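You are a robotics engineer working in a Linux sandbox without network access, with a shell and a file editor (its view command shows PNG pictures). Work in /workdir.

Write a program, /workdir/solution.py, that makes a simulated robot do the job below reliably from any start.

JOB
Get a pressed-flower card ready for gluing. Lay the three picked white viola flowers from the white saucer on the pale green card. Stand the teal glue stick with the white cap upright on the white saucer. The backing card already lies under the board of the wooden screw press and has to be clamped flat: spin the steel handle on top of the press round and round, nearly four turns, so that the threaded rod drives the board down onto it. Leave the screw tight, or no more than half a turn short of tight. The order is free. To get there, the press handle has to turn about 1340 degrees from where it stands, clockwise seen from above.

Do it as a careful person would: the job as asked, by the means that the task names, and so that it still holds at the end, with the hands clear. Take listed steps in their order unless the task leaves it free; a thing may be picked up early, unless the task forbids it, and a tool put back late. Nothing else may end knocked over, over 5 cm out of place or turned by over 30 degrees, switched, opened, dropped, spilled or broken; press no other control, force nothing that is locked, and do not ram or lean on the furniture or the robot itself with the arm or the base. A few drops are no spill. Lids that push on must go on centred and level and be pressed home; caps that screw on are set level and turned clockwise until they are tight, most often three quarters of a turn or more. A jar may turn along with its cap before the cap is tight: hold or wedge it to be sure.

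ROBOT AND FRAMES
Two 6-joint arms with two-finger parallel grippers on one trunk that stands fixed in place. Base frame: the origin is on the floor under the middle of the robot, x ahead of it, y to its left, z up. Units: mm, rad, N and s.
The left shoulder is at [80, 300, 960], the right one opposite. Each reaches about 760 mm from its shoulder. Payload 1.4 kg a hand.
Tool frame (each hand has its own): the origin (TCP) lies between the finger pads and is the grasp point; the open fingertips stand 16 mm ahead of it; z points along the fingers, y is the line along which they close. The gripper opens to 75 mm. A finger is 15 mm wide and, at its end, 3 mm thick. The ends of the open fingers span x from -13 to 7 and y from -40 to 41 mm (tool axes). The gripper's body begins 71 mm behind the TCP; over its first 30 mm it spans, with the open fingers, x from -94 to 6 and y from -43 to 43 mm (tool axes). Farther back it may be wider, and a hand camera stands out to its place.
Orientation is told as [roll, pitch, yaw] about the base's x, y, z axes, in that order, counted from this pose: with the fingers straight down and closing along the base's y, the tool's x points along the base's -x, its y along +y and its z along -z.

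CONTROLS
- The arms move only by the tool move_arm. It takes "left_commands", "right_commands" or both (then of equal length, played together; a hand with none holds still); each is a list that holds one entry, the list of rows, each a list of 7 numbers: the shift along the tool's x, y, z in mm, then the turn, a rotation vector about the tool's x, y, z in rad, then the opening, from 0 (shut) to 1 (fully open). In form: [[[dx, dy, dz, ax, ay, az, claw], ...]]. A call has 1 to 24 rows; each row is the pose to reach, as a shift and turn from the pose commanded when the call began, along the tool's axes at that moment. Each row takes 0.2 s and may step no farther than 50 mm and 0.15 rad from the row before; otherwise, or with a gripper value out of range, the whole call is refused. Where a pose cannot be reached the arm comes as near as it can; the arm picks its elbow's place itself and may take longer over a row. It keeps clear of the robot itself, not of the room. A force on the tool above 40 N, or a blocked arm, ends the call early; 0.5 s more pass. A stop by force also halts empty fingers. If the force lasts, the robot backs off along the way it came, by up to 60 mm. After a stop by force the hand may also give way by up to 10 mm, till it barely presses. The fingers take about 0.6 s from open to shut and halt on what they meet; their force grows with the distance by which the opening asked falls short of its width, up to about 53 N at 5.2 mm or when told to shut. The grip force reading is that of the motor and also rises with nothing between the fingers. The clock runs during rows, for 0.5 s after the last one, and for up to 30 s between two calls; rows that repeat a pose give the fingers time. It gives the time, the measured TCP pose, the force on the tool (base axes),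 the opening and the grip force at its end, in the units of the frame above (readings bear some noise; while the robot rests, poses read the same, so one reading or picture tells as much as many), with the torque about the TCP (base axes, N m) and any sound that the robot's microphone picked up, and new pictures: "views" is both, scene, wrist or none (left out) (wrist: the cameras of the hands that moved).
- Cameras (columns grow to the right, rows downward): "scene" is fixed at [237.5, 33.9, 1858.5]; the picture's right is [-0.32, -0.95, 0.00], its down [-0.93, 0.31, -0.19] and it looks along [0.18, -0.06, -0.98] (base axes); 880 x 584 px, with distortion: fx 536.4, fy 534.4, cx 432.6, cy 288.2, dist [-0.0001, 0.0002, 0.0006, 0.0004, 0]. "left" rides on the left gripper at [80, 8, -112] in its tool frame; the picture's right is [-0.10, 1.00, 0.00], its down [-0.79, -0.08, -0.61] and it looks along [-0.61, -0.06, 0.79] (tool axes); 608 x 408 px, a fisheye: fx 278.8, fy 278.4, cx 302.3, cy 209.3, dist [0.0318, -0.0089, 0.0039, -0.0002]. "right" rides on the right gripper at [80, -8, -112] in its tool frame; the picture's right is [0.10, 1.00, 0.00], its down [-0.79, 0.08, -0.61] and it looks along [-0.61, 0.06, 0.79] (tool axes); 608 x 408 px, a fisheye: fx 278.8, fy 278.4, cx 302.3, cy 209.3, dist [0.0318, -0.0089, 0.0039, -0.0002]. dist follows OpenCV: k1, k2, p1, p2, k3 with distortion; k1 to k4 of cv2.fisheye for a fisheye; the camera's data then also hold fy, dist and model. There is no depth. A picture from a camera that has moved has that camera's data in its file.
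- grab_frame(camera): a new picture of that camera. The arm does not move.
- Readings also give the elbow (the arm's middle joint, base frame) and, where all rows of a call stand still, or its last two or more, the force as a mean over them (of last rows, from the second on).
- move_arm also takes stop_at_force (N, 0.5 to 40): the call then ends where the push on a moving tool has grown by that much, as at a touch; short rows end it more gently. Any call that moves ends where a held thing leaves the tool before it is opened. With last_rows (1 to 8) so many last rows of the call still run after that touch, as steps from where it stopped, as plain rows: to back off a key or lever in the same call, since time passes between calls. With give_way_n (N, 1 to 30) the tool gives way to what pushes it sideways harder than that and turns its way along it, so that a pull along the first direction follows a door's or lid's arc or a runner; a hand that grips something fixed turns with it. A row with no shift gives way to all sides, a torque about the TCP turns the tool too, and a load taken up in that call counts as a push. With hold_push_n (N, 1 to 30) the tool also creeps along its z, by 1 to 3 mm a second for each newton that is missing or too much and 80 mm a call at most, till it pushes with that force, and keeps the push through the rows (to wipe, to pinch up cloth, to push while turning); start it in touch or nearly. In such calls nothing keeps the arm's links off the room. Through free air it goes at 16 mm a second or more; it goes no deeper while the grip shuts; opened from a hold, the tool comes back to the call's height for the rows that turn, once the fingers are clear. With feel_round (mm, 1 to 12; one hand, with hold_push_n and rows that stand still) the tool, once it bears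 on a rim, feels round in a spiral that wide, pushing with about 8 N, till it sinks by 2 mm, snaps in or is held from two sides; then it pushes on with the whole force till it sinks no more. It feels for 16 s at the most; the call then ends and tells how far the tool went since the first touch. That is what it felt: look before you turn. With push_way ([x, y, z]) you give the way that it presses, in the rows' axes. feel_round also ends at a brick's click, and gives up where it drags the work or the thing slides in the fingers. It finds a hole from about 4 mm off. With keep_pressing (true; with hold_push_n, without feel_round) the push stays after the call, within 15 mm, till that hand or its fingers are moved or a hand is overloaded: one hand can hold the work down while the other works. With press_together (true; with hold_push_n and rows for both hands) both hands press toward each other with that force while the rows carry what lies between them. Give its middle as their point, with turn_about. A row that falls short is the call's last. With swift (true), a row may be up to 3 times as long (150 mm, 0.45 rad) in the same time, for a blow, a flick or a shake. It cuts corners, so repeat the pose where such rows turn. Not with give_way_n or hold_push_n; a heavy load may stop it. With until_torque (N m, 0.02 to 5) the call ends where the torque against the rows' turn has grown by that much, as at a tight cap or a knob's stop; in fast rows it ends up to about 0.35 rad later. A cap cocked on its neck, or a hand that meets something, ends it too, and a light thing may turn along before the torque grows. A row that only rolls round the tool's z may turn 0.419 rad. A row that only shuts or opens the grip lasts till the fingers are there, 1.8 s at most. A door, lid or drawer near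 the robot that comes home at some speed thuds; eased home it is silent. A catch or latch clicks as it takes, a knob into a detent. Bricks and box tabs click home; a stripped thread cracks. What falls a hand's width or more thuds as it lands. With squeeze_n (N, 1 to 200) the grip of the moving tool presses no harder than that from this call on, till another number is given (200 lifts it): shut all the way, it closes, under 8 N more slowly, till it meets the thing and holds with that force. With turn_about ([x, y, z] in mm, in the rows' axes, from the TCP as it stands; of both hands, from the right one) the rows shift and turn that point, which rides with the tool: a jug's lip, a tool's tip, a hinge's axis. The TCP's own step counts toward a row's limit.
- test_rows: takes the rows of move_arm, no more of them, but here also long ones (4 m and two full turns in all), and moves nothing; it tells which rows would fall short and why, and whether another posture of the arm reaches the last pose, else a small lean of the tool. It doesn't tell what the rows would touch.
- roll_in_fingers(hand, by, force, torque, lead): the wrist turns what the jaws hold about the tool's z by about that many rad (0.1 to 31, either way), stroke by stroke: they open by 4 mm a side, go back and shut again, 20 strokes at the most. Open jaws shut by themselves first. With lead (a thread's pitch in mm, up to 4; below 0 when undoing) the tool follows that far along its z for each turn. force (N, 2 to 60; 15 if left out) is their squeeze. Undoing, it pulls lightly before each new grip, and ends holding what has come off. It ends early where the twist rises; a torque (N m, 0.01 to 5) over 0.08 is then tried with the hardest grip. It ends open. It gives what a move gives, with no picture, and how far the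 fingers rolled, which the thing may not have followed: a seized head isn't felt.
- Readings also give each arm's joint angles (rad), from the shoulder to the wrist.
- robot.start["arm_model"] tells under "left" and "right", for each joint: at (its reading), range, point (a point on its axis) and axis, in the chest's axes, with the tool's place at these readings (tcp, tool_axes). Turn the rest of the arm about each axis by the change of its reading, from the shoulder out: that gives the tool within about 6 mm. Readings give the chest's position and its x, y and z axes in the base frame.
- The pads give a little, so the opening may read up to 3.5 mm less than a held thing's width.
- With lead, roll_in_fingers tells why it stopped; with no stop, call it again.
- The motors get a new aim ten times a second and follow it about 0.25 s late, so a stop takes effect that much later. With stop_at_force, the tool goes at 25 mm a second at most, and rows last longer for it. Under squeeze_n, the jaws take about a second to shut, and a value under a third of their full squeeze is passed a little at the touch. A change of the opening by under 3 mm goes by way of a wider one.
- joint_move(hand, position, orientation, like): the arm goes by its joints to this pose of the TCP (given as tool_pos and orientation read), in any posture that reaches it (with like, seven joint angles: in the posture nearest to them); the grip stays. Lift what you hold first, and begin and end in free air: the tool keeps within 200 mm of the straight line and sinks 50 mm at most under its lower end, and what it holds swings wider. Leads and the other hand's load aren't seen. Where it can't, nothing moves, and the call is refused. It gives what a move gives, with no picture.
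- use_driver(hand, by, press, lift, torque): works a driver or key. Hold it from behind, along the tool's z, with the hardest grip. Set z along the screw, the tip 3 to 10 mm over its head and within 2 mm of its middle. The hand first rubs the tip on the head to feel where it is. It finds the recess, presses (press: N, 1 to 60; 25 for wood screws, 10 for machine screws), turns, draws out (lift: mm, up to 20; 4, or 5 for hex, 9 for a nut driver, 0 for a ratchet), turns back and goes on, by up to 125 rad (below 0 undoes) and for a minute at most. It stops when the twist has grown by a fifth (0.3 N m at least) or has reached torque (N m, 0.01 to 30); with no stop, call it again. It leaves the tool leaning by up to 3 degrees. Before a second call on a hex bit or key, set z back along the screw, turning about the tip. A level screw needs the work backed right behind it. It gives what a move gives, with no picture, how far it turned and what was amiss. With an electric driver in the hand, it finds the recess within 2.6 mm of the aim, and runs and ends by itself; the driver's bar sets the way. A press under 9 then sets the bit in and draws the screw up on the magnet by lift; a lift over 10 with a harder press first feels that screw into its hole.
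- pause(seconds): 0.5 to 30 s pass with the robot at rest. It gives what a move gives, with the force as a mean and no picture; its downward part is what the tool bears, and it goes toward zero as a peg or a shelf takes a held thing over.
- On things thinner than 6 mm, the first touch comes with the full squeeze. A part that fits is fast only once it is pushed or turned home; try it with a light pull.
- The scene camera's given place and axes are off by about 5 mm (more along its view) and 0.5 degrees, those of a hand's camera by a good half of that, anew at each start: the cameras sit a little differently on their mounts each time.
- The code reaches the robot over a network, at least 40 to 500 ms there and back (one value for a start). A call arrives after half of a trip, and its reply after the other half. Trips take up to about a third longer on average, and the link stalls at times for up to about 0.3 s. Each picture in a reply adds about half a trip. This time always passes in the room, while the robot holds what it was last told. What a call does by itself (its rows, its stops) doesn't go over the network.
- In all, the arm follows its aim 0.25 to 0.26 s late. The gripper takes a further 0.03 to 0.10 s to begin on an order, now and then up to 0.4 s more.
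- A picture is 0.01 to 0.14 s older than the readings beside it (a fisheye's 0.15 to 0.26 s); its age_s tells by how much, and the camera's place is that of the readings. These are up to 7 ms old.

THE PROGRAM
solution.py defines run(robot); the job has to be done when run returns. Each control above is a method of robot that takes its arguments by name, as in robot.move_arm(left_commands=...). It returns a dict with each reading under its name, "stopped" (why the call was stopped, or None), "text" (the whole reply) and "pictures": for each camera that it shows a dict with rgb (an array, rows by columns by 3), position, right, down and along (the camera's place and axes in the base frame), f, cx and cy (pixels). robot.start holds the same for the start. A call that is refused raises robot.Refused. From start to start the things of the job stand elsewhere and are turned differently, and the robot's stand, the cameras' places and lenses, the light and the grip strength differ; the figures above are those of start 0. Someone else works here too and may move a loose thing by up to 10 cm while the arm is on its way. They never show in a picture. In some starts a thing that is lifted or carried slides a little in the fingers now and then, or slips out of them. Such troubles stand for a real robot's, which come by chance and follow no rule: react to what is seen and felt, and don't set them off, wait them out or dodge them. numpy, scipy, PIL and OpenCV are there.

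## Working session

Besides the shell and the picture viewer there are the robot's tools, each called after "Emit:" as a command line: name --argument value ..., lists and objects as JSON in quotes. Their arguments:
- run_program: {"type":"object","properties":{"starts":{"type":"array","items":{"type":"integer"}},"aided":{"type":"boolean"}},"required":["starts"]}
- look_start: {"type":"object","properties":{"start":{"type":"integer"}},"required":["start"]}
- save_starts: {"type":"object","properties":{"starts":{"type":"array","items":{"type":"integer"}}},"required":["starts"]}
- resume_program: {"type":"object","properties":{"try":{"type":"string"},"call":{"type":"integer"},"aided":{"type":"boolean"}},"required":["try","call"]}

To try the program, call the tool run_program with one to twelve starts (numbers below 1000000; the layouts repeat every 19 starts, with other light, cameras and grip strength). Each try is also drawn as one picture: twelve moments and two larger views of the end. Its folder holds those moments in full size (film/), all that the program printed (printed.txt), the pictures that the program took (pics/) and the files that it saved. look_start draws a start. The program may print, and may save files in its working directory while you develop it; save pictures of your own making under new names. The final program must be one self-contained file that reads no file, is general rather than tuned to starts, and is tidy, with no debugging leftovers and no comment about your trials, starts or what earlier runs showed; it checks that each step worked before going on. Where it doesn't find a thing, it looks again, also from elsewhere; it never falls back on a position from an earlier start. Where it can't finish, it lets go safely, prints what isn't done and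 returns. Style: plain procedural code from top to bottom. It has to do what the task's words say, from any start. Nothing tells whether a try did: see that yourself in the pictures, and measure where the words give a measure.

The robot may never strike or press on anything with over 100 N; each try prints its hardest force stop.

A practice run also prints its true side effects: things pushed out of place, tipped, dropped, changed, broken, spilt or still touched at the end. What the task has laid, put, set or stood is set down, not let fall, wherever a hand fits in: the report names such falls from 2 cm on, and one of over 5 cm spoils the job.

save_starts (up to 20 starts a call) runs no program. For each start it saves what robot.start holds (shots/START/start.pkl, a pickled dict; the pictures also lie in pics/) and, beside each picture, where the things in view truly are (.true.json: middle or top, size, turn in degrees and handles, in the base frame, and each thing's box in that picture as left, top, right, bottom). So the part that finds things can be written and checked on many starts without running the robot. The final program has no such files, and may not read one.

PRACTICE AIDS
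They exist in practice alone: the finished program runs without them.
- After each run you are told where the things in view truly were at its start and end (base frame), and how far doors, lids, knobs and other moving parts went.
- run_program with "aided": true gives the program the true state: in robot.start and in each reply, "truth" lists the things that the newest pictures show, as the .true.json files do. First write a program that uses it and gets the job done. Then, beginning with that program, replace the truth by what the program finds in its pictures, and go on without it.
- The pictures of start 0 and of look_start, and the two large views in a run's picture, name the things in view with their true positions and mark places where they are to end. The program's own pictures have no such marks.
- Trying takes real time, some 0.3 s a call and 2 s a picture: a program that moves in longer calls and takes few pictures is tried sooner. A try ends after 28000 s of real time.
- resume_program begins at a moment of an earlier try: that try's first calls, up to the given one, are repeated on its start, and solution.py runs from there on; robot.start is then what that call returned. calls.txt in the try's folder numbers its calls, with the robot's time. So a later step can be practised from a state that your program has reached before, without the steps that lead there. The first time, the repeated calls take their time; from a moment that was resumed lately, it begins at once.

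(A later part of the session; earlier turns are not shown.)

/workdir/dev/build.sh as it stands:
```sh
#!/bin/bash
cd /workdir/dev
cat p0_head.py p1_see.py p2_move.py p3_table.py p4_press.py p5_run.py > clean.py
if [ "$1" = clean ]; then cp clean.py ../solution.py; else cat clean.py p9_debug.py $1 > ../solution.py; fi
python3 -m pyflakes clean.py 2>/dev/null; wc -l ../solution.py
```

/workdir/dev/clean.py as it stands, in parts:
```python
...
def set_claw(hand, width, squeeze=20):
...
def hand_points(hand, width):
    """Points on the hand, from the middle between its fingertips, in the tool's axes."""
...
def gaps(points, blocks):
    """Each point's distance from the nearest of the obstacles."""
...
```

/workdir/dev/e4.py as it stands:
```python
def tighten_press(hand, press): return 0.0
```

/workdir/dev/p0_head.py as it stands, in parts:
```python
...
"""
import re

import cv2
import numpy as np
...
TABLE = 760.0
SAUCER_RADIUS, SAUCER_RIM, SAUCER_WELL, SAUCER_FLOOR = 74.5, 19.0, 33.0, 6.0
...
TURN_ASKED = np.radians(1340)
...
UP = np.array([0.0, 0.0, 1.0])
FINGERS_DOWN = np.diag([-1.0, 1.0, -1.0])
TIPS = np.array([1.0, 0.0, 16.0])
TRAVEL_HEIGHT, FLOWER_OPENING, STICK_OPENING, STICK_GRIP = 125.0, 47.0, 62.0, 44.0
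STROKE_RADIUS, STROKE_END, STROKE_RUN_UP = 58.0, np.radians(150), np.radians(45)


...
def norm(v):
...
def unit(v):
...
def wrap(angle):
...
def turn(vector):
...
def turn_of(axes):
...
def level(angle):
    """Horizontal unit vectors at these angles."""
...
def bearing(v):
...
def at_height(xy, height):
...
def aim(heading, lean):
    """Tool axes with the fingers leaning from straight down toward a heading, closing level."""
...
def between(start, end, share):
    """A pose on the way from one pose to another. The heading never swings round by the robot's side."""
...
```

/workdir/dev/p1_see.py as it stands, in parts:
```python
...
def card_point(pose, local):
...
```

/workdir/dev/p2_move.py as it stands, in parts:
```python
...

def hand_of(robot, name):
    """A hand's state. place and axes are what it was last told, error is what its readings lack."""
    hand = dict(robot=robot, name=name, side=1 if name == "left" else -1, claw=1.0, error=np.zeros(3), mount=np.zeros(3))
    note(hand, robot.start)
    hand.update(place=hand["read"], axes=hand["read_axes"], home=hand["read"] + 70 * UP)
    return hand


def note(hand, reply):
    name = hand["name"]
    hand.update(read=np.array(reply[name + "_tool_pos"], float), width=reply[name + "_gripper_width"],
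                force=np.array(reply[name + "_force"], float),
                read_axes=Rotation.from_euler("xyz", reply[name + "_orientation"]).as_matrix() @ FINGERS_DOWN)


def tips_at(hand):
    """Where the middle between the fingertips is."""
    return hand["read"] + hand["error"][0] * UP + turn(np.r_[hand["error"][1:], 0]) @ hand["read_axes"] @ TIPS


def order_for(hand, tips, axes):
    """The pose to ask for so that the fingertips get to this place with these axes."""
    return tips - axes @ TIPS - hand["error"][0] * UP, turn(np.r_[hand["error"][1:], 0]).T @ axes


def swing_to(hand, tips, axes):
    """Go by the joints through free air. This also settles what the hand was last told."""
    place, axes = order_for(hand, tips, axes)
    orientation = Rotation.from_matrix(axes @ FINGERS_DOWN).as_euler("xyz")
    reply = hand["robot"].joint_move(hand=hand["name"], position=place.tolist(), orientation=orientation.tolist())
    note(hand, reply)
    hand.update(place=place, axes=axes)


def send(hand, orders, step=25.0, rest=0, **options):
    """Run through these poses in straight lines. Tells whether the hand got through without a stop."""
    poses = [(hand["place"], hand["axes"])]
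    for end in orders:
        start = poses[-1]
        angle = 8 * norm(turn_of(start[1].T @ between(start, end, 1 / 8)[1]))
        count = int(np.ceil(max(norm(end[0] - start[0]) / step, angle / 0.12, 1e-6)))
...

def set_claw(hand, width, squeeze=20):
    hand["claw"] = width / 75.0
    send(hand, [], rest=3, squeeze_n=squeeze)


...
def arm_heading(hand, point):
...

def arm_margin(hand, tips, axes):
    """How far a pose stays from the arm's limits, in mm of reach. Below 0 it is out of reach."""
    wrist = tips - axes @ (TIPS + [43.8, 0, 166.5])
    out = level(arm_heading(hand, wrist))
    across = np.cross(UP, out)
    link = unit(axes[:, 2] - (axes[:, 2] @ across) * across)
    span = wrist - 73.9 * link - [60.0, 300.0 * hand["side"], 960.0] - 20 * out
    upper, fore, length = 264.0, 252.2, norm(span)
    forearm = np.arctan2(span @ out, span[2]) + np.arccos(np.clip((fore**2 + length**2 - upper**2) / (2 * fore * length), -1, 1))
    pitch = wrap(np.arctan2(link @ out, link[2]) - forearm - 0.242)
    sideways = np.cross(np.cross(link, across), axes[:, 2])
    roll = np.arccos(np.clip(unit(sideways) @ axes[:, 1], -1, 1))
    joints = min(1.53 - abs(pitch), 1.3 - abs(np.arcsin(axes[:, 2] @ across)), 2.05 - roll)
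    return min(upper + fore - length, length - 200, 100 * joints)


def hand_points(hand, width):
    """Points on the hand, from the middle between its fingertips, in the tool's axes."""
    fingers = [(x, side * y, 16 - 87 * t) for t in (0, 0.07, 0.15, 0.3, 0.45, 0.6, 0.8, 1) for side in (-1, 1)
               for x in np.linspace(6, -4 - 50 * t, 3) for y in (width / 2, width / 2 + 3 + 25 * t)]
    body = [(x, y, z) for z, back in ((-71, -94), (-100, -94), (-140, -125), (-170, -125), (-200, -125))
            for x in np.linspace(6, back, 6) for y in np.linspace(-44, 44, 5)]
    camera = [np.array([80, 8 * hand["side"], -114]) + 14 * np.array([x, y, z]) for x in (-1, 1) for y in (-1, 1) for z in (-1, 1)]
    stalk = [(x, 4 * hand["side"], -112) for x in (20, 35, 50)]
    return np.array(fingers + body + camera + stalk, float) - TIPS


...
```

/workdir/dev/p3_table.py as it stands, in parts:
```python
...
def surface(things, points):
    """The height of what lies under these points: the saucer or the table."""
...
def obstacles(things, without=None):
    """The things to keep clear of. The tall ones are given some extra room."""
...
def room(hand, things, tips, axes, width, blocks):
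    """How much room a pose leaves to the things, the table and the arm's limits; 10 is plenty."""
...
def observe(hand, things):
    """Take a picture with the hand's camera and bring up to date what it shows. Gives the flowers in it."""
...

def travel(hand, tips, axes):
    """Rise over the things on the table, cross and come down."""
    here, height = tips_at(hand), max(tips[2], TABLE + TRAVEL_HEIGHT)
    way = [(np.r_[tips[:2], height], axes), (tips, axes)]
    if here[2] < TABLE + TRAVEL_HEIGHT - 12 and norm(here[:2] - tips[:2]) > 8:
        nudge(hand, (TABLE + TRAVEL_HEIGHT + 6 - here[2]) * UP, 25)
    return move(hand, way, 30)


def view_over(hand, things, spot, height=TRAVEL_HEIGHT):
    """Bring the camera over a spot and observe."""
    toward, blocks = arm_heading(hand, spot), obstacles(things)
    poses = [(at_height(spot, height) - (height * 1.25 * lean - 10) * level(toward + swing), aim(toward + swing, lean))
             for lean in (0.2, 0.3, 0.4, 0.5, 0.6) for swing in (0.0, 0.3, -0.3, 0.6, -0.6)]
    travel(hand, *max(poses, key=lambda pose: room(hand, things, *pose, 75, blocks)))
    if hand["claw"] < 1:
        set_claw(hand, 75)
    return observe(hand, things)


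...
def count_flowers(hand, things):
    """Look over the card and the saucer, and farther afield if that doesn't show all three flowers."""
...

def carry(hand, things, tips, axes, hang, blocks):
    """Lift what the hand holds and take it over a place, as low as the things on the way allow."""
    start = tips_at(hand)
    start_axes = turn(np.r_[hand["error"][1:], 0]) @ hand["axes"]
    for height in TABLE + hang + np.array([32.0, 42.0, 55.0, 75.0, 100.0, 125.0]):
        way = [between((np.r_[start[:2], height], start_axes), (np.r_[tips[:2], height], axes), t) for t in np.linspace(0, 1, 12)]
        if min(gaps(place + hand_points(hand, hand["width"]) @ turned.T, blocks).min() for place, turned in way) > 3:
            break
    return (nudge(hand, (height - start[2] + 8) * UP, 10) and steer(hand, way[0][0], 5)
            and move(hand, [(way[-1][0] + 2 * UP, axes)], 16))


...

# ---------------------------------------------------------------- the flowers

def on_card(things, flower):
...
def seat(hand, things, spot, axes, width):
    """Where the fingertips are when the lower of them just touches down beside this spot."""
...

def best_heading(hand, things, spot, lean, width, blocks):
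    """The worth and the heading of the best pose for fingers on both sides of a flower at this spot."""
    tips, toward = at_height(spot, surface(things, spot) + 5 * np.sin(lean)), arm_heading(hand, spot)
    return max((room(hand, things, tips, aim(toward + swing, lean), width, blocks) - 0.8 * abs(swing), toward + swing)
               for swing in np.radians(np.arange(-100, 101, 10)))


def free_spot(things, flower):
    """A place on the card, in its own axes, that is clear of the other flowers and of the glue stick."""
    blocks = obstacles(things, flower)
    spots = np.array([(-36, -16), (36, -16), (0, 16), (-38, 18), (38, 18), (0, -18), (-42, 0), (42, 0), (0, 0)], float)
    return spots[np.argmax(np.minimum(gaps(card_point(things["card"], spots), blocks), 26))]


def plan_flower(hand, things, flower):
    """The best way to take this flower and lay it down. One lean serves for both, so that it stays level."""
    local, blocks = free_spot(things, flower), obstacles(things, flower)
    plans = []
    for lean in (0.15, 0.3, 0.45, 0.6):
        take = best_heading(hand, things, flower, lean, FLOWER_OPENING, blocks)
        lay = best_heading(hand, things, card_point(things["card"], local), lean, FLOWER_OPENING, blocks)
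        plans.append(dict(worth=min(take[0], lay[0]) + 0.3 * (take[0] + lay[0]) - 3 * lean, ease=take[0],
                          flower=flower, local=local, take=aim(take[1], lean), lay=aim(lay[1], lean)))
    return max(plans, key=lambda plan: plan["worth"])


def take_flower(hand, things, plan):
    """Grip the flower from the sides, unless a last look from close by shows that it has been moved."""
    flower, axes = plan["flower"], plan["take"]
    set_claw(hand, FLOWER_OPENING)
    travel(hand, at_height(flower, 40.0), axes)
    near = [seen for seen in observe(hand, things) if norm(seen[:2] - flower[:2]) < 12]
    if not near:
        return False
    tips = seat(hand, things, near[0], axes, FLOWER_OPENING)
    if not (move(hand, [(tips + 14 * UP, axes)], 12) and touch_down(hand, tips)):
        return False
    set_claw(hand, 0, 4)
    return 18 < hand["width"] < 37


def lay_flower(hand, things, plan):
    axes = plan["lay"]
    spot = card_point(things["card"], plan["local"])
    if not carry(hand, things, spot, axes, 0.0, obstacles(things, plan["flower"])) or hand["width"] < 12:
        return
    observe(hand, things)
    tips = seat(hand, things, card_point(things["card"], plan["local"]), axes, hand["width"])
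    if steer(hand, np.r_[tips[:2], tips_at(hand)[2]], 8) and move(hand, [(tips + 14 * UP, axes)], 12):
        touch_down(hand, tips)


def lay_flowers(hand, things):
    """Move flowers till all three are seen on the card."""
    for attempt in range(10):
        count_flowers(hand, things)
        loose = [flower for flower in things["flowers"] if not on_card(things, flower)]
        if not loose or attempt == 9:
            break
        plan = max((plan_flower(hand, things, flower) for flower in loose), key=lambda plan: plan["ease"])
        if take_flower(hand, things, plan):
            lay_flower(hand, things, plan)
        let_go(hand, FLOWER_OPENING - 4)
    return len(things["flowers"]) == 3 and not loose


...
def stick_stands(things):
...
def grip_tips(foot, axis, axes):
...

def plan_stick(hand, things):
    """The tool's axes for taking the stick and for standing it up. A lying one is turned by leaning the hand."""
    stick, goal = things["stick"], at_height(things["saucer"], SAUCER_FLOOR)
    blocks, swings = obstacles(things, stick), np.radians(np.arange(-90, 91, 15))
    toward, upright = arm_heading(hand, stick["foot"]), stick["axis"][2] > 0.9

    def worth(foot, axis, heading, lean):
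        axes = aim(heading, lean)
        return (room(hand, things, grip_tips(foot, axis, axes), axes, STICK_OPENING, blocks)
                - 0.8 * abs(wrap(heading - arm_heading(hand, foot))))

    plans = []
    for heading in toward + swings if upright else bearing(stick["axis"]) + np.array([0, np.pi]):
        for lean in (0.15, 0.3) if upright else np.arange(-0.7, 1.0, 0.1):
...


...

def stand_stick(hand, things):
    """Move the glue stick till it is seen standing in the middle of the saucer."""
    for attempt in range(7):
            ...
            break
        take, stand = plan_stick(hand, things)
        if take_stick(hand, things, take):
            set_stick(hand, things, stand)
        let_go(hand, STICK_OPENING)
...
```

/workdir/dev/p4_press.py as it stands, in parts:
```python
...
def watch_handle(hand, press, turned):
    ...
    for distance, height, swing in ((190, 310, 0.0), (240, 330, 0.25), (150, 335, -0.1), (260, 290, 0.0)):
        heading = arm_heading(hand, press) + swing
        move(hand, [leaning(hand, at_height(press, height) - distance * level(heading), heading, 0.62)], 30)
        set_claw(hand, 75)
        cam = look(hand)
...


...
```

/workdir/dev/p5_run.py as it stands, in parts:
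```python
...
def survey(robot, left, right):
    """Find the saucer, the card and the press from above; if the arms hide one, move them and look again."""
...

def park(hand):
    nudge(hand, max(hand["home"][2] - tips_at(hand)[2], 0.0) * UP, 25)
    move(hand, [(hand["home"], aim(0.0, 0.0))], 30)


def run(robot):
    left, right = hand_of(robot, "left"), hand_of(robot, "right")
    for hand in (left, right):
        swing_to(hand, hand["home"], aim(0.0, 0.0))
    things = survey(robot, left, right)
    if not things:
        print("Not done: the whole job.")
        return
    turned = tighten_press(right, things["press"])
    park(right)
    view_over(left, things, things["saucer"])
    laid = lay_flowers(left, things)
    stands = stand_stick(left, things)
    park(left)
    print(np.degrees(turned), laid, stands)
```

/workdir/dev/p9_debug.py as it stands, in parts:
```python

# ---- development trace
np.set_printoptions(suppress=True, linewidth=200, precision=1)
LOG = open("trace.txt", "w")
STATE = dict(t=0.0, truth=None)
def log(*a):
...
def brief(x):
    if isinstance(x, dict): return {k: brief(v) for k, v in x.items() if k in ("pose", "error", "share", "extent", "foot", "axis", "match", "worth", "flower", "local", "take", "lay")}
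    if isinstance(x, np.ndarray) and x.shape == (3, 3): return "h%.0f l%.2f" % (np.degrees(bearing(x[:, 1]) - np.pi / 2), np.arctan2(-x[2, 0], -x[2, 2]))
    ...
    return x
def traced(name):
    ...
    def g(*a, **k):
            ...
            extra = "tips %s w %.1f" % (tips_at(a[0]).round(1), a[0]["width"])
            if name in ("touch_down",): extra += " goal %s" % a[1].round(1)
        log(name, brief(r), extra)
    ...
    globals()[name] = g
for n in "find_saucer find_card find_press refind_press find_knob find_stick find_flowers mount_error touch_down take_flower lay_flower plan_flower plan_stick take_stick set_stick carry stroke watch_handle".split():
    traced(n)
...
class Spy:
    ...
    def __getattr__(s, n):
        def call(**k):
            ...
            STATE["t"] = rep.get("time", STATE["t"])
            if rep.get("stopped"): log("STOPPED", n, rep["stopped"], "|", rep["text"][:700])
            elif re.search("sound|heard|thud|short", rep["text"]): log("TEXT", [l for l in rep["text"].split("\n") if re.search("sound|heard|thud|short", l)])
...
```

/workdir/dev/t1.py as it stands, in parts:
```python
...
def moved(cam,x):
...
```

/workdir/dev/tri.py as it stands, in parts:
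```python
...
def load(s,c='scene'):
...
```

```bash
cd /workdir/runs/008_start0 && grep  'send\|touch_down\|take_\|carry' trace.txt | awk '$1>10 && $1<125' | cut -c1-150 | head -120
```

```text
  10.6     send l cmd [438.9  66.2 903.4] off [-2.9 -0.3  2.4] tips [438.   64.6 887.5] F [-7.1  5.3 -1.3] w 75.1
  13.5     send l cmd [333.8 192.7 903.4] off [-0.7 -0.7 -3. ] tips [335.  191.3 882. ] F [ 3.  -2.5  0. ] w 75.1
  17.6     send l cmd [333.8 192.7 903.4] off [-0.8 -0.5 -3.1] tips [334.9 191.5 881. ] F [ 2.4 -2.   0.7] w 47.3
  20.4     send l cmd [378.3 194.4 818.3] off [ 0.8 -1.3  1.3] tips [384.8 195.3 801.3] F [-0.8 -0.2  1.9] w 47.3
  22.3     send l cmd [375.5 192.9 800.3] off [1.  0.2 2.2] tips [382.2 195.3 785.7] F [-0.1  0.5  1.7] w 47.3
  23.3     send l cmd [374.5 192.8 792.5] off [ 1.6 -0.6  1.9] tips [381.8 194.3 777.6] F [0.2 1.  2.7] w 47.3
  24.4     send l cmd [374.5 192.8 790.3] off [ 1.5 -0.5  2.9] tips [381.7 194.4 776.4] F [-0.3  1.3  0.9] w 47.3
  25.4     send l cmd [374.5 192.8 788.1] off [ 1.7 -0.9  3.3] tips [381.9 194.  774.6] F [-0.4  0.6  4.5] w 47.3
  26.5     send l cmd [374.5 192.8 785.9] off [ 2.  -0.8  2.7] tips [382.2 194.1 771.8] F [0.2 0.3 1.3] w 47.3
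  27.5     send l cmd [374.5 192.8 783.7] off [ 1.4 -0.7  2.2] tips [381.6 194.3 769.1] F [0.5 0.4 2.8] w 47.3
  28.6     send l cmd [374.5 192.8 781.5] off [ 1.7 -0.8  2.9] tips [381.9 194.1 767.6] F [0.6 0.  1.2] w 47.3
  29.7     send l cmd [374.5 192.8 779.3] off [ 2.2 -0.8  3.7] tips [382.4 194.2 766.2] F [0.8 0.7 3.8] w 47.3
  30.9     send l cmd [374.5 192.8 777.1] off [ 2.2 -1.   5.9] tips [382.4 194.  766.2] F [-1.4  1.6  4.6] w 47.3
  32.0     send l cmd [374.5 192.8 774.9] off [ 2.4 -0.3  7.9] tips [382.6 194.7 766. ] F [-1.6  0.5  7. ] w 47.3
  33.0     send l cmd [374.5 192.8 777.3] off [ 2.4 -0.6  5.7] tips [382.6 194.4 766.2] F [-1.3 -0.4  5.3] w 47.3
  33.0 touch_down True tips [382.6 194.4 766.2] w 47.3 goal [381.1 195.2 769.5]
  35.6     send l cmd [374.5 192.8 777.3] off [ 4.2 -1.1  5.8] tips [384.5 193.9 766.4] F [-1.9  1.3  3.5] w 29.0
  35.6 take_flower True tips [384.5 193.9 766.4] w 29.0
  37.5     send l cmd [374.5 192.8 810.9] off [-1.7  1.8 -5.4] tips [378.2 197.  788.6] F [ 0.7 -0.6 -4.4] w 29.0
  38.6     send l cmd [379.9 190.1 813.8] off [-0.6  0.9 -2.3] tips [384.8 193.3 794.7] F [-0.5  0.6 -1.2] w 29.0
  41.8     send l cmd [483.2  33.8 810.8] off [2.4 3.3 3.9] tips [490.3  33.  798. ] F [-6.8  3.7  1.4] w 29.0
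  41.8 carry True tips [490.3  33.  798. ] w 29.0
  43.7     send l cmd [483.4  31.2 793.5] off [3.4 2.4 7.6] tips [491.4  29.5 784.4] F [ 0.6 -0.6  2.2] w 29.0
  45.0     send l cmd [480.3  29.2 781. ] off [4.2 0.9 7.2] tips [489.1  26.  771.5] F [ 4.7 -2.2  0.2] w 29.0
  46.2     send l cmd [480.3  29.2 778.8] off [3.5 0.9 8. ] tips [488.4  26.  770.1] F [0.4 0.2 1.7] w 29.0
  47.3     send l cmd [480.3  29.2 776.6] off [3.8 0.8 7.5] tips [488.7  25.9 767.4] F [ 4.1 -3.6  0.9] w 29.0
  48.4     send l cmd [480.3  29.2 774.4] off [2.7 1.2 6. ] tips [487.6  26.3 763.6] F [-1.4  0.5  1.4] w 29.0
  49.5     send l cmd [480.3  29.2 772.2] off [3.4 0.6 6.8] tips [488.3  25.7 762.3] F [-0.3  0.9  2.3] w 29.0
  50.6     send l cmd [480.3  29.2 770. ] off [ 4.3 -0.3  9.1] tips [489.3  24.7 762.4] F [-1.   0.7  2.7] w 29.0
  51.6     send l cmd [480.3  29.2 767.8] off [ 4.5 -0.2 11.1] tips [489.5  24.8 762.2] F [-0.6  0.7  3.8] w 29.0
  52.7     send l cmd [480.3  29.2 770.2] off [ 4.4 -0.4  8.9] tips [489.4  24.6 762.4] F [-1.4  0.6  2.6] w 29.0
  52.7 touch_down True tips [489.4  24.6 762.4] w 29.0 goal [487.9  27.1 762.7]
  54.4     send l cmd [480.3  29.2 770.2] off [4.9 0.  8.8] tips [489.9  25.  762.3] F [-0.7  1.3  2.3] w 42.9
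  56.0     send l cmd [480.3  29.2 795.2] off [ -2.8   4.8 -11.7] tips [481.7  30.1 766.6] F [-0.9  0.1 -2.8] w 42.9
  57.9     send l cmd [480.3  29.2 919.6] off [ -0.1   2.7 -10. ] tips [484.4  28.  892.7] F [ 3.2 -1.2 -1.7] w 42.9
  59.6     send l cmd [431.6  54.4 902.8] off [1.4 0.4 6.4] tips [434.9  53.4 891.4] F [ 1.7 -1.5  0.3] w 42.9
  61.3     send l cmd [431.6  54.4 902.8] off [1.3 0.2 6.2] tips [434.8  53.2 891.2] F [-2.8  2.9 -0.3] w 74.8
  64.1     send l cmd [332.5 191.6 902.8] off [ 0.6 -0.5 -0.1] tips [335.1 190.3 884.9] F [ 3.2 -2.7  0. ] w 74.8
  68.1     send l cmd [332.5 191.6 902.8] off [-0.2 -0.1 -0.5] tips [334.4 191.  883.1] F [-0.3  0.1 -0.4] w 47.0
  72.2     send l cmd [347.9 163.9 819.3] off [1.5 1.3 2.8] tips [349.2 163.8 802.8] F [0.9 0.4 2. ] w 47.0
  74.0     send l cmd [347.  161.6 800. ] off [2.1 1.8 2.1] tips [348.9 162.1 784.1] F [ 1.5 -0.1  0.6] w 47.0
  75.1     send l cmd [345.  160.1 792.3] off [3.1 1.5 2.9] tips [347.9 160.3 777.2] F [ 0.8 -0.1  1.8] w 47.0
  76.2     send l cmd [345.  160.1 790.1] off [3.  1.7 2.8] tips [347.8 160.5 774.9] F [0.5 0.4 2.3] w 47.0
  77.2     send l cmd [345.  160.1 787.9] off [3.  1.6 3. ] tips [347.8 160.4 772.9] F [-0.6  0.5  1.3] w 47.0
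  78.3     send l cmd [345.  160.1 785.7] off [3.1 1.4 3.5] tips [347.9 160.2 771.2] F [0.6 0.9 2. ] w 47.0
  79.4     send l cmd [345.  160.1 783.5] off [1.9 2.1 2.4] tips [346.7 160.9 767.9] F [ 1.  -1.1  0.5] w 47.0
  80.6     send l cmd [345.  160.1 781.3] off [1.6 2.1 3. ] tips [346.4 160.9 766.3] F [0.3 0.4 2.1] w 47.0
  81.6     send l cmd [345.  160.1 779.1] off [2.1 1.8 4.1] tips [346.9 160.6 765.2] F [-2.1  1.6  3.8] w 47.0
  82.7     send l cmd [345.  160.1 776.9] off [2.1 1.7 6.2] tips [346.9 160.5 765.1] F [-1.   2.   4.8] w 47.0
  83.9     send l cmd [345.  160.1 774.7] off [2.1 1.7 8.3] tips [346.9 160.5 765. ] F [-1.3  2.   6. ] w 47.0
  85.0     send l cmd [345.  160.1 777.1] off [2.1 1.6 6.1] tips [346.9 160.4 765.2] F [-0.9  2.2  5.2] w 47.0
  85.0 touch_down True tips [346.9 160.4 765.2] w 47.0 goal [346.6 160.3 768. ]
  88.2     send l cmd [345.  160.1 777.1] off [0.9 1.7 6. ] tips [345.7 160.6 765.1] F [0.  1.  4.7] w 29.6
  88.2 take_flower True tips [345.7 160.6 765.1] w 29.6
  89.8     send l cmd [345.  160.1 812. ] off [-3.   4.4 -5.4] tips [341.6 163.4 788.6] F [ 0.5 -0.2 -2.1] w 29.6
  93.0     send l cmd [433.8  80.3 812. ] off [-0.4  0.8  1.9] tips [434.7  80.3 795.9] F [-7.7  5.7  0.4] w 29.6
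  93.0 carry True tips [434.7  80.3 795.9] w 29.6
  94.9     send l cmd [431.5  79.6 792.2] off [ 2.6 -0.2  6. ] tips [435.4  78.5 781.2] F [ 1.4 -0.5  2.4] w 29.6
  96.0     send l cmd [429.3  79.9 781.2] off [2.7 0.7 6.2] tips [433.2  79.7 770.4] F [-0.4 -0.2  1.6] w 29.6
  97.0     send l cmd [429.3  79.9 779. ] off [ 2.9 -0.1  5.8] tips [433.5  78.9 767.8] F [0.  0.7 1.7] w 29.6
  98.1     send l cmd [429.3  79.9 776.8] off [ 2.4 -0.3  5.9] tips [432.9  78.7 765.7] F [-0.1  0.1  1.2] w 29.6
  99.1     send l cmd [429.3  79.9 774.6] off [ 2.4 -0.4  6.3] tips [433.   78.6 763.9] F [-0.1  0.6  1.9] w 29.6
 100.2     send l cmd [429.3  79.9 772.4] off [ 2.3 -0.4  6.7] tips [432.9  78.6 762.1] F [0.3 0.8 2.6] w 29.6
 101.3     send l cmd [429.3  79.9 770.2] off [ 2.3 -0.4  8.8] tips [432.9  78.6 762. ] F [ 2.7 -0.4  3.9] w 29.6
 102.5     send l cmd [429.3  79.9 768. ] off [ 2.3 -0.5 10.8] tips [432.9  78.5 761.8] F [ 2.3 -0.7  4.8] w 29.6
 103.5     send l cmd [429.3  79.9 770.4] off [ 2.4 -0.5  8.6] tips [433.   78.5 762. ] F [0.5 0.9 4.1] w 29.6
 103.5 touch_down True tips [433.   78.5 762. ] w 29.6 goal [432.7  78.9 761.2]
 105.1     send l cmd [429.3  79.9 770.4] off [3.7 0.6 9. ] tips [434.4  79.8 762.4] F [0.9 0.6 2.9] w 42.6
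 106.8     send l cmd [429.3  79.9 795.4] off [ -3.2   4.7 -10.8] tips [427.   84.2 767.6] F [ 0.7  0.6 -2.4] w 42.6
 108.6     send l cmd [429.3  79.9 918.8] off [ 1.6  2.9 -8.9] tips [431.9  82.3 892.9] F [-2.9  2.8 -3.6] w 42.6
 110.1     send l cmd [426.9  55.  901.9] off [ 0.8  1.9 -4.1] tips [429.4  55.8 880.9] F [ 1.8 -0.9  0.2] w 42.6
 111.8     send l cmd [426.9  55.  901.9] off [ 0.7  1.8 -4. ] tips [429.3  55.7 881. ] F [-0.4 -0.5 -0.7] w 74.8
 114.7     send l cmd [336.  190.3 901.9] off [-0.9 -3.1 -1.1] tips [337.  186.4 883.9] F [ 2.9 -2.6  0.1] w 74.8
 118.3     send l cmd [336.  190.3 901.9] off [-0.9 -2.8 -1.1] tips [337.4 187.  881.5] F [ 3.1 -2.1  0.1] w 46.7
 120.5     send l cmd [341.1 207.5 819.1] off [1.6 1.1 5.8] tips [345.4 205.8 805.9] F [-0.7 -1.2  3.5] w 46.7
 122.3     send l cmd [338.5 206.8 800.5] off [2.3 0.5 3.4] tips [343.5 204.5 787.3] F [-0.6  0.4  2.9] w 46.7
 123.5     send l cmd [336.4 206.3 791.6] off [2.3 1.3 2.6] tips [341.4 204.8 777.6] F [1.4 0.8 2.4] w 46.7
 124.5     send l cmd [336.4 206.3 789.4] off [1.7 2.7 3. ] tips [340.7 206.2 775.8] F [-2.6  0.7  2. ] w 46.7
```

```bash
cd /workdir/dev && python3 - <<'E'
import pickle
s=pickle.load(open('../shots/1/start.pkl','rb'))
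print([k for k in s]); print(s['text'][:1500] if 'text' in s else '')
E
cat t13.py; cat dbg.py
```

```text
['stopped', 'text', 'time', 'left_tool_pos', 'left_orientation', 'left_force', 'left_ft_torque', 'left_gripper_width', 'left_gripper_force', 'left_joint angles', 'left_elbow', 'right_tool_pos', 'right_orientation', 'right_force', 'right_ft_torque', 'right_gripper_width', 'right_gripper_force', 'right_joint angles', 'right_elbow', 'chest position', 'chest axes', 'pictures', 'arm_model']
time: 0.0
left_tool_pos: [397.4, 302.5, 885.3]
left_orientation: [0.004, -0.002, 0.0]
left_force: [-0.1, 0.0, -0.3]
left_ft_torque: [-0.01, 0.01, -0.03]
left_gripper_width: 75.1
left_gripper_force: 0.1
left_joint angles: [-0.005, 0.466, 0.0, 1.627, 1.045, 1.574, -0.005]
left_elbow: [199.0, 300.8, 1196.1]
right_tool_pos: [396.3, -300.4, 884.3]
right_orientation: [0.007, 0.003, 0.002]
right_force: [-0.5, -1.3, -0.4]
right_ft_torque: [0.01, -0.01, 0.0]
right_gripper_width: 75.1
right_gripper_force: 0.0
right_joint angles: [-0.005, 0.468, 0.0, 1.63, 1.047, 1.564, -0.005]
right_elbow: [198.9, -300.9, 1196.0]
chest position: [-0.1, 0.0, 959.9]
chest axes: [[1.0, 0.0, 0.0], [0.0, 1.0, 0.0], [0.0, 0.0, 1.0]]
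from dbg import *
L=dict(side=1)
def hl(x): return "h%.0f l%.2f" % (np.degrees(wrap(bearing(x[:, 1]) - np.pi / 2)), np.arctan2(-x[2, 0], -x[2, 2]))
for s in range(19):
    d,t=shot(s); C=T(t,'green mount board')[0]; t0=time.time()
    th=dict(saucer=np.array(T(t,'saucer')[0]['centre'][:2]),card=np.r_[C['top'][:2],np.radians(C['yaw'])],press=np.r_[T(t,'press handle')[0]['pivot'][:2],np.radians(135)],
        flowers=[np.array(x['centre']) for x in T(t,'picked viola flower')],stick=dict(foot=at_height(T(t,'glue stick')[0]['centre'],0),axis=UP))
    out=[]
    for i in range(3):
        loose=[f for f in th['flowers'] if not on_card(th,f)]
        p=max((plan_flower(L,th,f) for f in loose),key=lambda p:p['ease'])
        sp=card_point(th['card'],p['local']); b=obstacles(th,p['flower'])
        out.append('%.0f° %s (%.0f) > %s (%.0f)'%(np.degrees(bearing(p['flower'][:2]-th['saucer'])),hl(p['take']),room(L,th,seat(L,th,p['flower'],p['take'],47),p['take'],47,b),hl(p['lay']),room(L,th,seat(L,th,sp,p['lay'],47),p['lay'],47,b)))
        th['flowers']=[f for f in th['flowers'] if f is not p['flower']]+[sp]
    print(s,' | '.join(out),[hl(x) for x in plan_stick(L,th)],'%.1f'%(time.time()-t0))
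    for h in ('left','right'):
        c=pic(f'/workdir/shots/{s}/pics/000_{h}.png'); t0=time.time()
        if h=='left': fs=find_saucer(c,th['saucer'],100,HAND_DOUBT)
        else: fs=refind_press(c,th['press'],HAND_DOUBT)
        if fs:
            st=find_stick(corrected(c,fs['error']),lambda p:0.5)
            if st: print('     ',h,st['foot']-th['stick']['foot'],st['axis'],'%.2f'%st['match'],'%.1f'%(time.time()-t0))
import json,pickle,time,sys,glob
from mont import mont
exec(''.join(open('/workdir/dev/'+f).read() for f in 'p0_head.py p1_see.py p2_move.py p3_table.py p4_press.py p5_run.py'.split()))
np.set_printoptions(suppress=True, linewidth=200, precision=1)
MOUNT={'left':(np.array([80,8,-112.]),np.array([[-0.098,0.995,0],[-0.788,-0.077,-0.611],[-0.608,-0.059,0.792]]).T),'right':(np.array([80,-8,-112.]),np.array([[0.098,0.995,0],[-0.788,0.077,-0.611],[-0.608,0.06,0.792]]).T)}
def T(t,name): return [x for x in t if x['name']==name]
def shot(s):
    return pickle.load(open(f'/workdir/shots/{s}/start.pkl','rb')), json.load(open(f'/workdir/shots/{s}/pics/000_scene.true.json'))['things']
def pic(path):
    d=json.load(open(path[:-4]+'.json')); d['rgb']=cv2.imread(path)[:,:,::-1].copy()
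    c=camera_of(d); c['bgr']=d['rgb'][:,:,::-1].copy()
    for h in MOUNT:
        if path.endswith(h+'.png'):
            c['tool']=c['axes']@MOUNT[h][1].T; c['pivot']=c['position']-c['tool']@MOUNT[h][0]; c['hand']=h
    return c
def dots(im,px,col=(0,0,255),k=1,r=1):
    for p in np.reshape(px,(-1,2)):
        if np.all(np.abs(p)<5000): cv2.circle(im,(int(round(((p[0]+.5)*k-.5)*16)),int(round(((p[1]+.5)*k-.5)*16))),int(r*16),col,-1,cv2.LINE_AA,4)
def rep(f,true=(0,0),yaw=None):
    if not f: return 'NONE'
    r=str(f['pose'][:2]-np.array(true[:2]))
    if yaw is not None: r+=' y%.0f'%(np.degrees(wrap(2*(f['pose'][2]-np.radians(yaw))))/2)
    return r+' e'+str(f['error']*[1,57.3,57.3])+' %.2f/%.2f'%(f['share'],f['extent'])
```

```bash
cd /workdir/dev && python3 - <<'E'
import json
print(set((x['now'],tuple(x['shut_open']),x['pivot'][2]) for s in range(39) for x in json.load(open(f'../shots/{s}/pics/000_scene.true.json'))['things'] if x['name']=='press handle'))
E
mkdir -p old && cp p*.py old/
python3 - <<'E'
import re
p='/workdir/dev/p2_move.py'
s=open(p).read()
a=s.index('def hand_of'); b=s.index('def set_claw')
s=s[:a]+'''def hand_of(robot, name):
    """A hand's state. place and axes are what it was last told, error is what its readings lack."""
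    hand = dict(robot=robot, name=name, side=1 if name == "left" else -1, claw=1.0, error=np.zeros(3), mount=np.zeros(3))
    note(hand, robot.start)
    hand.update(place=hand["read"], axes=hand["read_axes"], unsure=True, home=hand["read"] + 70 * UP)
    return hand


def note(hand, reply):
    name = hand["name"]
    hand.update(read=np.array(reply[name + "_tool_pos"], float), width=reply[name + "_gripper_width"],
                joints=list(reply[name + "_joint angles"]),
                read_axes=Rotation.from_euler("xyz", reply[name + "_orientation"]).as_matrix() @ FINGERS_DOWN)


def tips_at(hand):
    """Where the middle between the fingertips is."""
    return hand["read"] + hand["error"][0] * UP + turn(np.r_[hand["error"][1:], 0]) @ hand["read_axes"] @ TIPS


def lag(hand):
    """How far the soft joints leave the hand above its order."""
    return hand["read"][2] - hand["place"][2]


def order_for(hand, tips, axes):
    """The pose to ask for so that the fingertips get to this place with these axes."""
    return tips - axes @ TIPS - hand["error"][0] * UP, turn(np.r_[hand["error"][1:], 0]).T @ axes


def settle(hand):
    """Rows count from the last order, which is unsure once a call was cut short. In free air, set it anew."""
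    if hand["unsure"]:
        place, axes = within_reach(hand, hand["read"], hand["read_axes"])
        orientation = Rotation.from_matrix(axes @ FINGERS_DOWN).as_euler("xyz")
        try:
            note(hand, hand["robot"].joint_move(hand=hand["name"], position=place.tolist(),
                                                orientation=orientation.tolist(), like=hand["joints"]))
        except hand["robot"].Refused:
            return
        hand.update(place=place, axes=axes, unsure=False)


def send(hand, orders, step=25.0, rest=0, **options):
    """Run through these poses in straight lines. Tells whether the hand got through them all."""
    poses = [(hand["place"], hand["axes"])]
    for end in orders:
        start, end = poses[-1], within_reach(hand, *end)
        angle = 8 * norm(turn_of(start[1].T @ between(start, end, 1 / 8)[1]))
        count = int(np.ceil(max(norm(end[0] - start[0]) / step, angle / 0.12, 1e-6)))
        poses += [between(start, end, (row + 1) / count) for row in range(count)]
    poses = poses[1:] + poses[-1:] * rest
    for first in range(0, len(poses), 24):
        part = poses[first:first + 24]
        rows = [np.r_[(place - hand["place"]) @ hand["axes"], turn_of(hand["axes"].T @ axes), hand["claw"]].tolist()
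                for place, axes in part]
        reply = hand["robot"].move_arm(**{hand["name"] + "_commands": [rows]}, **options)
        note(hand, reply)
        if reply["stopped"] or "out of reach" in reply["text"]:
            hand.update(place=hand["read"], axes=hand["read_axes"], unsure=True)
            return False
        hand["place"], hand["axes"] = part[-1]
    return True


def move(hand, way, step=25.0):
    """Take the fingertips along a way of places and axes."""
    return send(hand, [order_for(hand, tips, axes) for tips, axes in way], step)


def nudge(hand, shift, step=12.0):
    return send(hand, [(hand["place"] + shift, hand["axes"])], step)


def rise(hand, height, step=25.0):
    """Go straight up till the fingertips are about this high over the table, if they are lower."""
    for extra in (6.0 + max(lag(hand), 0.0), 0.0, 0.0):
        lack = TABLE + height - tips_at(hand)[2]
        if lack > 4:
            nudge(hand, (lack + extra) * UP, step)
    return tips_at(hand)[2] > TABLE + height - 8


def over(hand, tips):
    """The place above this one at the height that the hand is told to keep."""
    return np.r_[tips[:2], tips_at(hand)[2] - lag(hand)]


def sink(hand, tips, axes, depth):
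    """Come straight down on a place, and go beyond it by this depth at most.

    The last steps are small. They correct the hand sideways, and they end early
    where it lags more than it did in free air, for then it bears on something.
    """
    if not move(hand, [(over(hand, tips), axes), (tips + 16 * UP, axes)], 12):
        return False
    free = 10.0
    while tips_at(hand)[2] > tips[2] - depth:
        miss, before = tips - tips_at(hand), hand["read"][2]
        if not nudge(hand, np.r_[0.6 * miss[:2] * (miss[2] < -5), -4.0 if miss[2] < -11 else -2.5]):
            return False
        if before - hand["read"][2] > 1.2:
            free = lag(hand)
        elif lag(hand) > free + (8.5 if miss[2] < -5 else 3.5):
            return nudge(hand, (lag(hand) - free - 2) * UP)
    return True


'''+s[b:]
a=s.index('def arm_margin'); b=s.index('def hand_points')
s=s[:a]+'''def arm_lines(hand, place, axes):
    """For an order: the arm's level heading, the way of its last link and the line from the shoulder to that link."""
    wrist = place - axes @ [43.8, 0, 166.5]
    out = level(arm_heading(hand, wrist))
    across = np.cross(UP, out)
    link = unit(axes[:, 2] - (axes[:, 2] @ across) * across)
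    return out, link, wrist - 73.9 * link - [60.0, 300.0 * hand["side"], 960.0] - 20 * out


def within_reach(hand, place, axes):
    """An order, drawn back toward the shoulder if it would stretch the arm."""
    out, _, span = arm_lines(hand, place, axes)
    allowed = np.sqrt(max((UPPER_ARM + FOREARM - 7) ** 2 - span[2] ** 2, 0.0))
    return place - max(span @ out - allowed, 0.0) * out, axes


def arm_margin(hand, tips, axes):
    """How far a pose stays from the arm's limits, in mm of reach. Below 0 it is out of reach."""
    place, axes = order_for(hand, tips, axes)
    out, link, span = arm_lines(hand, place, axes)
    across, length = np.cross(UP, out), norm(span)
    bend = np.arccos(np.clip((FOREARM ** 2 + length ** 2 - UPPER_ARM ** 2) / (2 * FOREARM * length), -1, 1))
    pitch = wrap(np.arctan2(link @ out, link[2]) - np.arctan2(span @ out, span[2]) - bend - 0.242)
    sideways = np.cross(np.cross(link, across), axes[:, 2])
    roll = np.arccos(np.clip(unit(sideways) @ axes[:, 1], -1, 1))
    joints = min(1.53 - abs(pitch), 1.3 - abs(np.arcsin(axes[:, 2] @ across)), 2.05 - roll)
    return min(UPPER_ARM + FOREARM - length, length - 200, 100 * joints)


'''+s[b:]
open(p,'w').write(s)

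p='/workdir/dev/p0_head.py'
s=open(p).read()
s=s.replace('import re\n\n','')
s=s.replace('TIPS = np.array([1.0, 0.0, 16.0])\n','TIPS = np.array([1.0, 0.0, 16.0])\nUPPER_ARM, FOREARM = 264.0, 252.2\n')
s=s.replace('FINGERS_DOWN\n\n\n\ndef between','FINGERS_DOWN\n\n\ndef between')
open(p,'w').write(s.rstrip('\n')+'\n\n')
E
head -c 300 p1_see.py; grep -n "force" p*.py
```

```text
{(1080.0, (0.0, 2520.0), 1010.0)}

# ---------------------------------------------------------------- cameras

def camera_of(picture):
    """A picture's camera model and its colours, taken relative to the picture's usual tone."""
    u, _, vt = np.linalg.svd(np.array([picture["right"], picture["down"], picture["along"]], float).T)
p9_debug.py:49:    log("    send", hand["name"][0], "cmd", hand["place"].round(1), "off", (hand["read"] - hand["place"]).round(1), "tips", tips_at(hand).round(1), "F", hand["force"], "w", hand["width"])
```

```bash
cd /workdir/dev && python3 - <<'E'
p='/workdir/dev/p3_table.py'
s=open(p).read()
def swap(a,b,new):
    global s
    i=s.index(a); j=s.index(b) if b else len(s)
    s=s[:i]+new+s[j:]
swap('def travel','def view_over','''def travel(hand, tips, axes):
    """Rise over the things on the table, cross and come down."""
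    rise(hand, TRAVEL_HEIGHT - 8)
    settle(hand)
    return move(hand, [(np.r_[tips[:2], max(tips[2], TABLE + TRAVEL_HEIGHT)], axes), (tips, axes)], 30)


''')
swap('def carry','# ---------------------------------------------------------------- the flowers','''def carry(hand, tips, axes, hang, blocks):
    """Lift what the hand holds and take it over a place, as low as the things on the way allow."""
    start, start_axes = tips_at(hand), turn(np.r_[hand["error"][1:], 0]) @ hand["axes"]
    points = hand_points(hand, hand["width"])
    for height in hang + np.array([33.0, 43.0, 55.0, 75.0, 100.0, 125.0]):
        way = [between((at_height(start, height), start_axes), (at_height(tips, height), axes), t) for t in np.linspace(0, 1, 12)]
        if min(gaps(place + points @ turned.T, blocks).min() for place, turned in way) > 3:
            break
    if not rise(hand, height, 10):
        return False
    settle(hand)
    return move(hand, [(over(hand, tips), axes)], 16)


def deliver(hand, things, goal, hang, depth, blocks):
    """Set what the hand holds down at the pose that goal() gives, after a look at whether that has been moved."""
    tips, axes = goal()
    for _ in range(4):
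        arrived = carry(hand, tips, axes, hang, blocks)
        if hand["width"] < 12:
            return
        observe(hand, things)
        now, turned = goal()
        if arrived and norm(now - tips) < 15:
            sink(hand, now, axes, depth)
            return
        tips, axes = now, turned
    here = tips_at(hand)
    sink(hand, at_height(here, surface(things, here) + hang), axes, depth)


def let_go(hand, width):
    set_claw(hand, width)
    nudge(hand, 25 * UP, 8)
    rise(hand, TRAVEL_HEIGHT)


''')
swap('def best_heading','def free_spot','''def best_heading(hand, things, spot, lean, blocks):
    """The worth and the heading of the best pose for fingers on both sides of a flower at this spot."""
    tips, toward = at_height(spot, surface(things, spot) + 5 * np.sin(lean)), arm_heading(hand, spot)
    return max((room(hand, things, tips, aim(toward + swing, lean), FLOWER_OPENING, blocks) - 0.8 * abs(swing), toward + swing)
               for swing in np.radians(np.arange(-100, 101, 10)))


''')
swap('def plan_flower','def lay_flowers','''def plan_flower(hand, things, flower):
    """The best way to take this flower and lay it down. One lean serves for both, so that it stays level."""
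    local, blocks = free_spot(things, flower), obstacles(things, flower)
    plans = []
    for lean in FLOWER_LEANS:
        take = best_heading(hand, things, flower, lean, blocks)
        lay = best_heading(hand, things, card_point(things["card"], local), lean, blocks)
        plans.append(dict(worth=min(take[0], lay[0]) + 0.3 * (take[0] + lay[0]) - 3 * lean, ease=take[0],
                          flower=flower, local=local, heading=take[1], lean=lean))
    return max(plans, key=lambda plan: plan["worth"])


def take_flower(hand, things, plan):
    """Grip the flower from the sides, unless a last look from close by shows that it has been moved."""
    flower, axes = plan["flower"], aim(plan["heading"], plan["lean"])
    set_claw(hand, FLOWER_OPENING)
    if not travel(hand, at_height(flower, 42.0), axes):
        return False
    near = [seen for seen in observe(hand, things) if norm(seen[:2] - flower[:2]) < 12]
    if not near or not sink(hand, seat(hand, things, near[0], axes, FLOWER_OPENING), axes, 12):
        return False
    set_claw(hand, 0, 4)
    return 18 < hand["width"] < 37


def lay_flower(hand, things, plan):
    blocks = obstacles(things, plan["flower"])

    def goal():
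        spot = card_point(things["card"], plan["local"])
        (_, heading), lean = max(((best_heading(hand, things, spot, lean, blocks), lean) for lean in FLOWER_LEANS),
                                 key=lambda option: option[0][0] - 40 * abs(option[1] - plan["lean"]))
        return seat(hand, things, spot, aim(heading, lean), hand["width"]), aim(heading, lean)

    deliver(hand, things, goal, 0.0, -1.5, blocks)


''')
swap('def plan_stick','def stand_stick','''def stick_room(hand, things, foot, axis, heading, lean, blocks):
    axes = aim(heading, lean)
    return (room(hand, things, grip_tips(foot, axis, axes), axes, STICK_OPENING, blocks)
            - 0.8 * abs(wrap(heading - arm_heading(hand, foot))))


def best_stand(hand, things, lean, blocks):
    """The worth and the heading of the best pose with this lean that stands the stick on the saucer."""
    foot = at_height(things["saucer"], SAUCER_FLOOR)
    return max((stick_room(hand, things, foot, UP, heading, lean, blocks), heading)
               for heading in arm_heading(hand, foot) + STICK_SWINGS)


def plan_stick(hand, things):
    """The tool's axes for taking the stick, and its lean once the stick is upright. Leaning raises a lying one."""
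    stick = things["stick"]
    blocks, upright = obstacles(things, stick), stick["axis"][2] > 0.9
    plans = []
    for heading in arm_heading(hand, stick["foot"]) + STICK_SWINGS if upright else bearing(stick["axis"]) + np.array([0, np.pi]):
        for lean in (0.15, 0.3, 0.45) if upright else np.arange(-0.7, 1.0, 0.1):
            end_lean = lean + np.arctan2(stick["axis"] @ level(heading), stick["axis"][2])
            take = stick_room(hand, things, stick["foot"], stick["axis"], heading, lean, blocks)
            stand = best_stand(hand, things, end_lean, blocks)[0]
            plans.append((min(take, stand) + 0.1 * (take + stand) - abs(lean), aim(heading, lean), end_lean))
    return max(plans, key=lambda plan: plan[0])[1:]


def take_stick(hand, things, axes):
    """Grip the stick's body, unless a last look from close by shows that it has been moved."""
    planned = things["stick"]
    set_claw(hand, STICK_OPENING)
    if not travel(hand, grip_tips(planned["foot"], planned["axis"], axes) + (45 + 35 * planned["axis"][2]) * UP, axes):
        return False
    observe(hand, things)
    stick = things["stick"]
    if not things["stick_seen"] or norm(stick["foot"] - planned["foot"]) > 15 or stick["axis"] @ planned["axis"] < 0.95:
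        return False
    if not sink(hand, grip_tips(stick["foot"], stick["axis"], axes), axes, -1.0):
        return False
    set_claw(hand, 0, 15)
    return 17 < hand["width"] < 30


def set_stick(hand, things, lean):
    blocks = obstacles(things, things["stick"])

    def goal():
        axes = aim(best_stand(hand, things, lean, blocks)[1], lean)
        return grip_tips(at_height(things["saucer"], SAUCER_FLOOR), UP, axes), axes

    deliver(hand, things, goal, STICK_GRIP - 8 * np.cos(lean), 12, blocks)
    things["stick"] = dict(foot=at_height(tips_at(hand), surface(things, tips_at(hand))), axis=UP)


''')
s=s.replace('''        take, stand = plan_stick(hand, things)
        if take_stick(hand, things, take):
            set_stick(hand, things, stand)''','''        axes, lean = plan_stick(hand, things)
        if take_stick(hand, things, axes):
            set_stick(hand, things, lean)''')
open(p,'w').write(s)

p='/workdir/dev/p0_head.py'
s=open(p).read()
s=s.replace('STROKE_RADIUS, STROKE_END,','FLOWER_LEANS, STICK_SWINGS = (0.15, 0.3, 0.45, 0.6), np.radians(np.arange(-90, 91, 15))\nSTROKE_RADIUS, STROKE_END,')
open(p,'w').write(s)

p='/workdir/dev/p4_press.py'
s=open(p).read()
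s=s.replace('''        heading = arm_heading(hand, press) + swing
        move(hand, [leaning''','''        heading = arm_heading(hand, press) + swing
        settle(hand)
        move(hand, [leaning''')
open(p,'w').write(s)

p='/workdir/dev/p5_run.py'
s=open(p).read()
swap('def park',None,'''def park(hand):
    rise(hand, hand["home"][2] - TABLE - 20)
    settle(hand)
    move(hand, [(hand["home"], aim(0.0, 0.0))], 30)


def run(robot):
    left, right = hand_of(robot, "left"), hand_of(robot, "right")
    for hand in (left, right):
        settle(hand)
        park(hand)
    things = survey(robot, left, right)
    if not things:
        print("Not done: the whole job.")
        return

    turned = tighten_press(right, things["press"])
    park(right)

    view_over(left, things, things["saucer"])
    for _ in range(2):
        lay_flowers(left, things)
        stands = stand_stick(left, things)
        count_flowers(left, things)
        laid = sum(on_card(things, flower) for flower in things["flowers"])
        stands = stands and things["stick_seen"] and stick_stands(things)
        if laid == 3 and stands:
            break
    park(left)

    print(f"The press handle has been turned by {np.degrees(turned):.0f} degrees.")
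    if turned < TURN_ASKED - 1.0:
        print("Not done: the press is not screwed down.")
    if laid < 3:
        print(f"Not done: only {laid} of the three flowers are seen on the card.")
    if not stands:
        print("Not done: the glue stick is not seen standing on the saucer.")
''')
open(p,'w').write(s)

p='/workdir/dev/p9_debug.py'
s=open(p).read()
s=s.replace('if name in ("touch_down",)','if name in ("sink",)').replace('mount_error touch_down','mount_error sink').replace('"local", "take", "lay")','"local", "heading", "lean")')
s=s.replace('"F", hand["force"], ','"F", STATE.get(hand["name"]), ')
s=s.replace('''            if rep.get("stopped")''','''            for h in ("left", "right"): STATE[h] = rep.get(h + "_force", STATE.get(h))
            if n == "joint_move": log("JOINT", k["hand"], np.round(k["position"], 1), rep[k["hand"] + "_tool_pos"])
            if rep.get("stopped")''')
s=s.replace('import re','')
s=s.replace('# ---- development trace\n','# ---- development trace\nimport re\n')
open(p,'w').write(s)
E
./build.sh e4.py
```

```text
1161 ../solution.py
```

```bash
cd /workdir/dev && sed -i 's/stands = stands and things\["stick_seen"\] and stick_stands(things)/stands = stands and stick_stands(things)/' p5_run.py && ./build.sh e4.py && wc -l p*.py
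```

```text
1161 ../solution.py
   83 p0_head.py
  398 p1_see.py
  190 p2_move.py
  295 p3_table.py
   83 p4_press.py
   58 p5_run.py
   53 p9_debug.py
 1160 total
```

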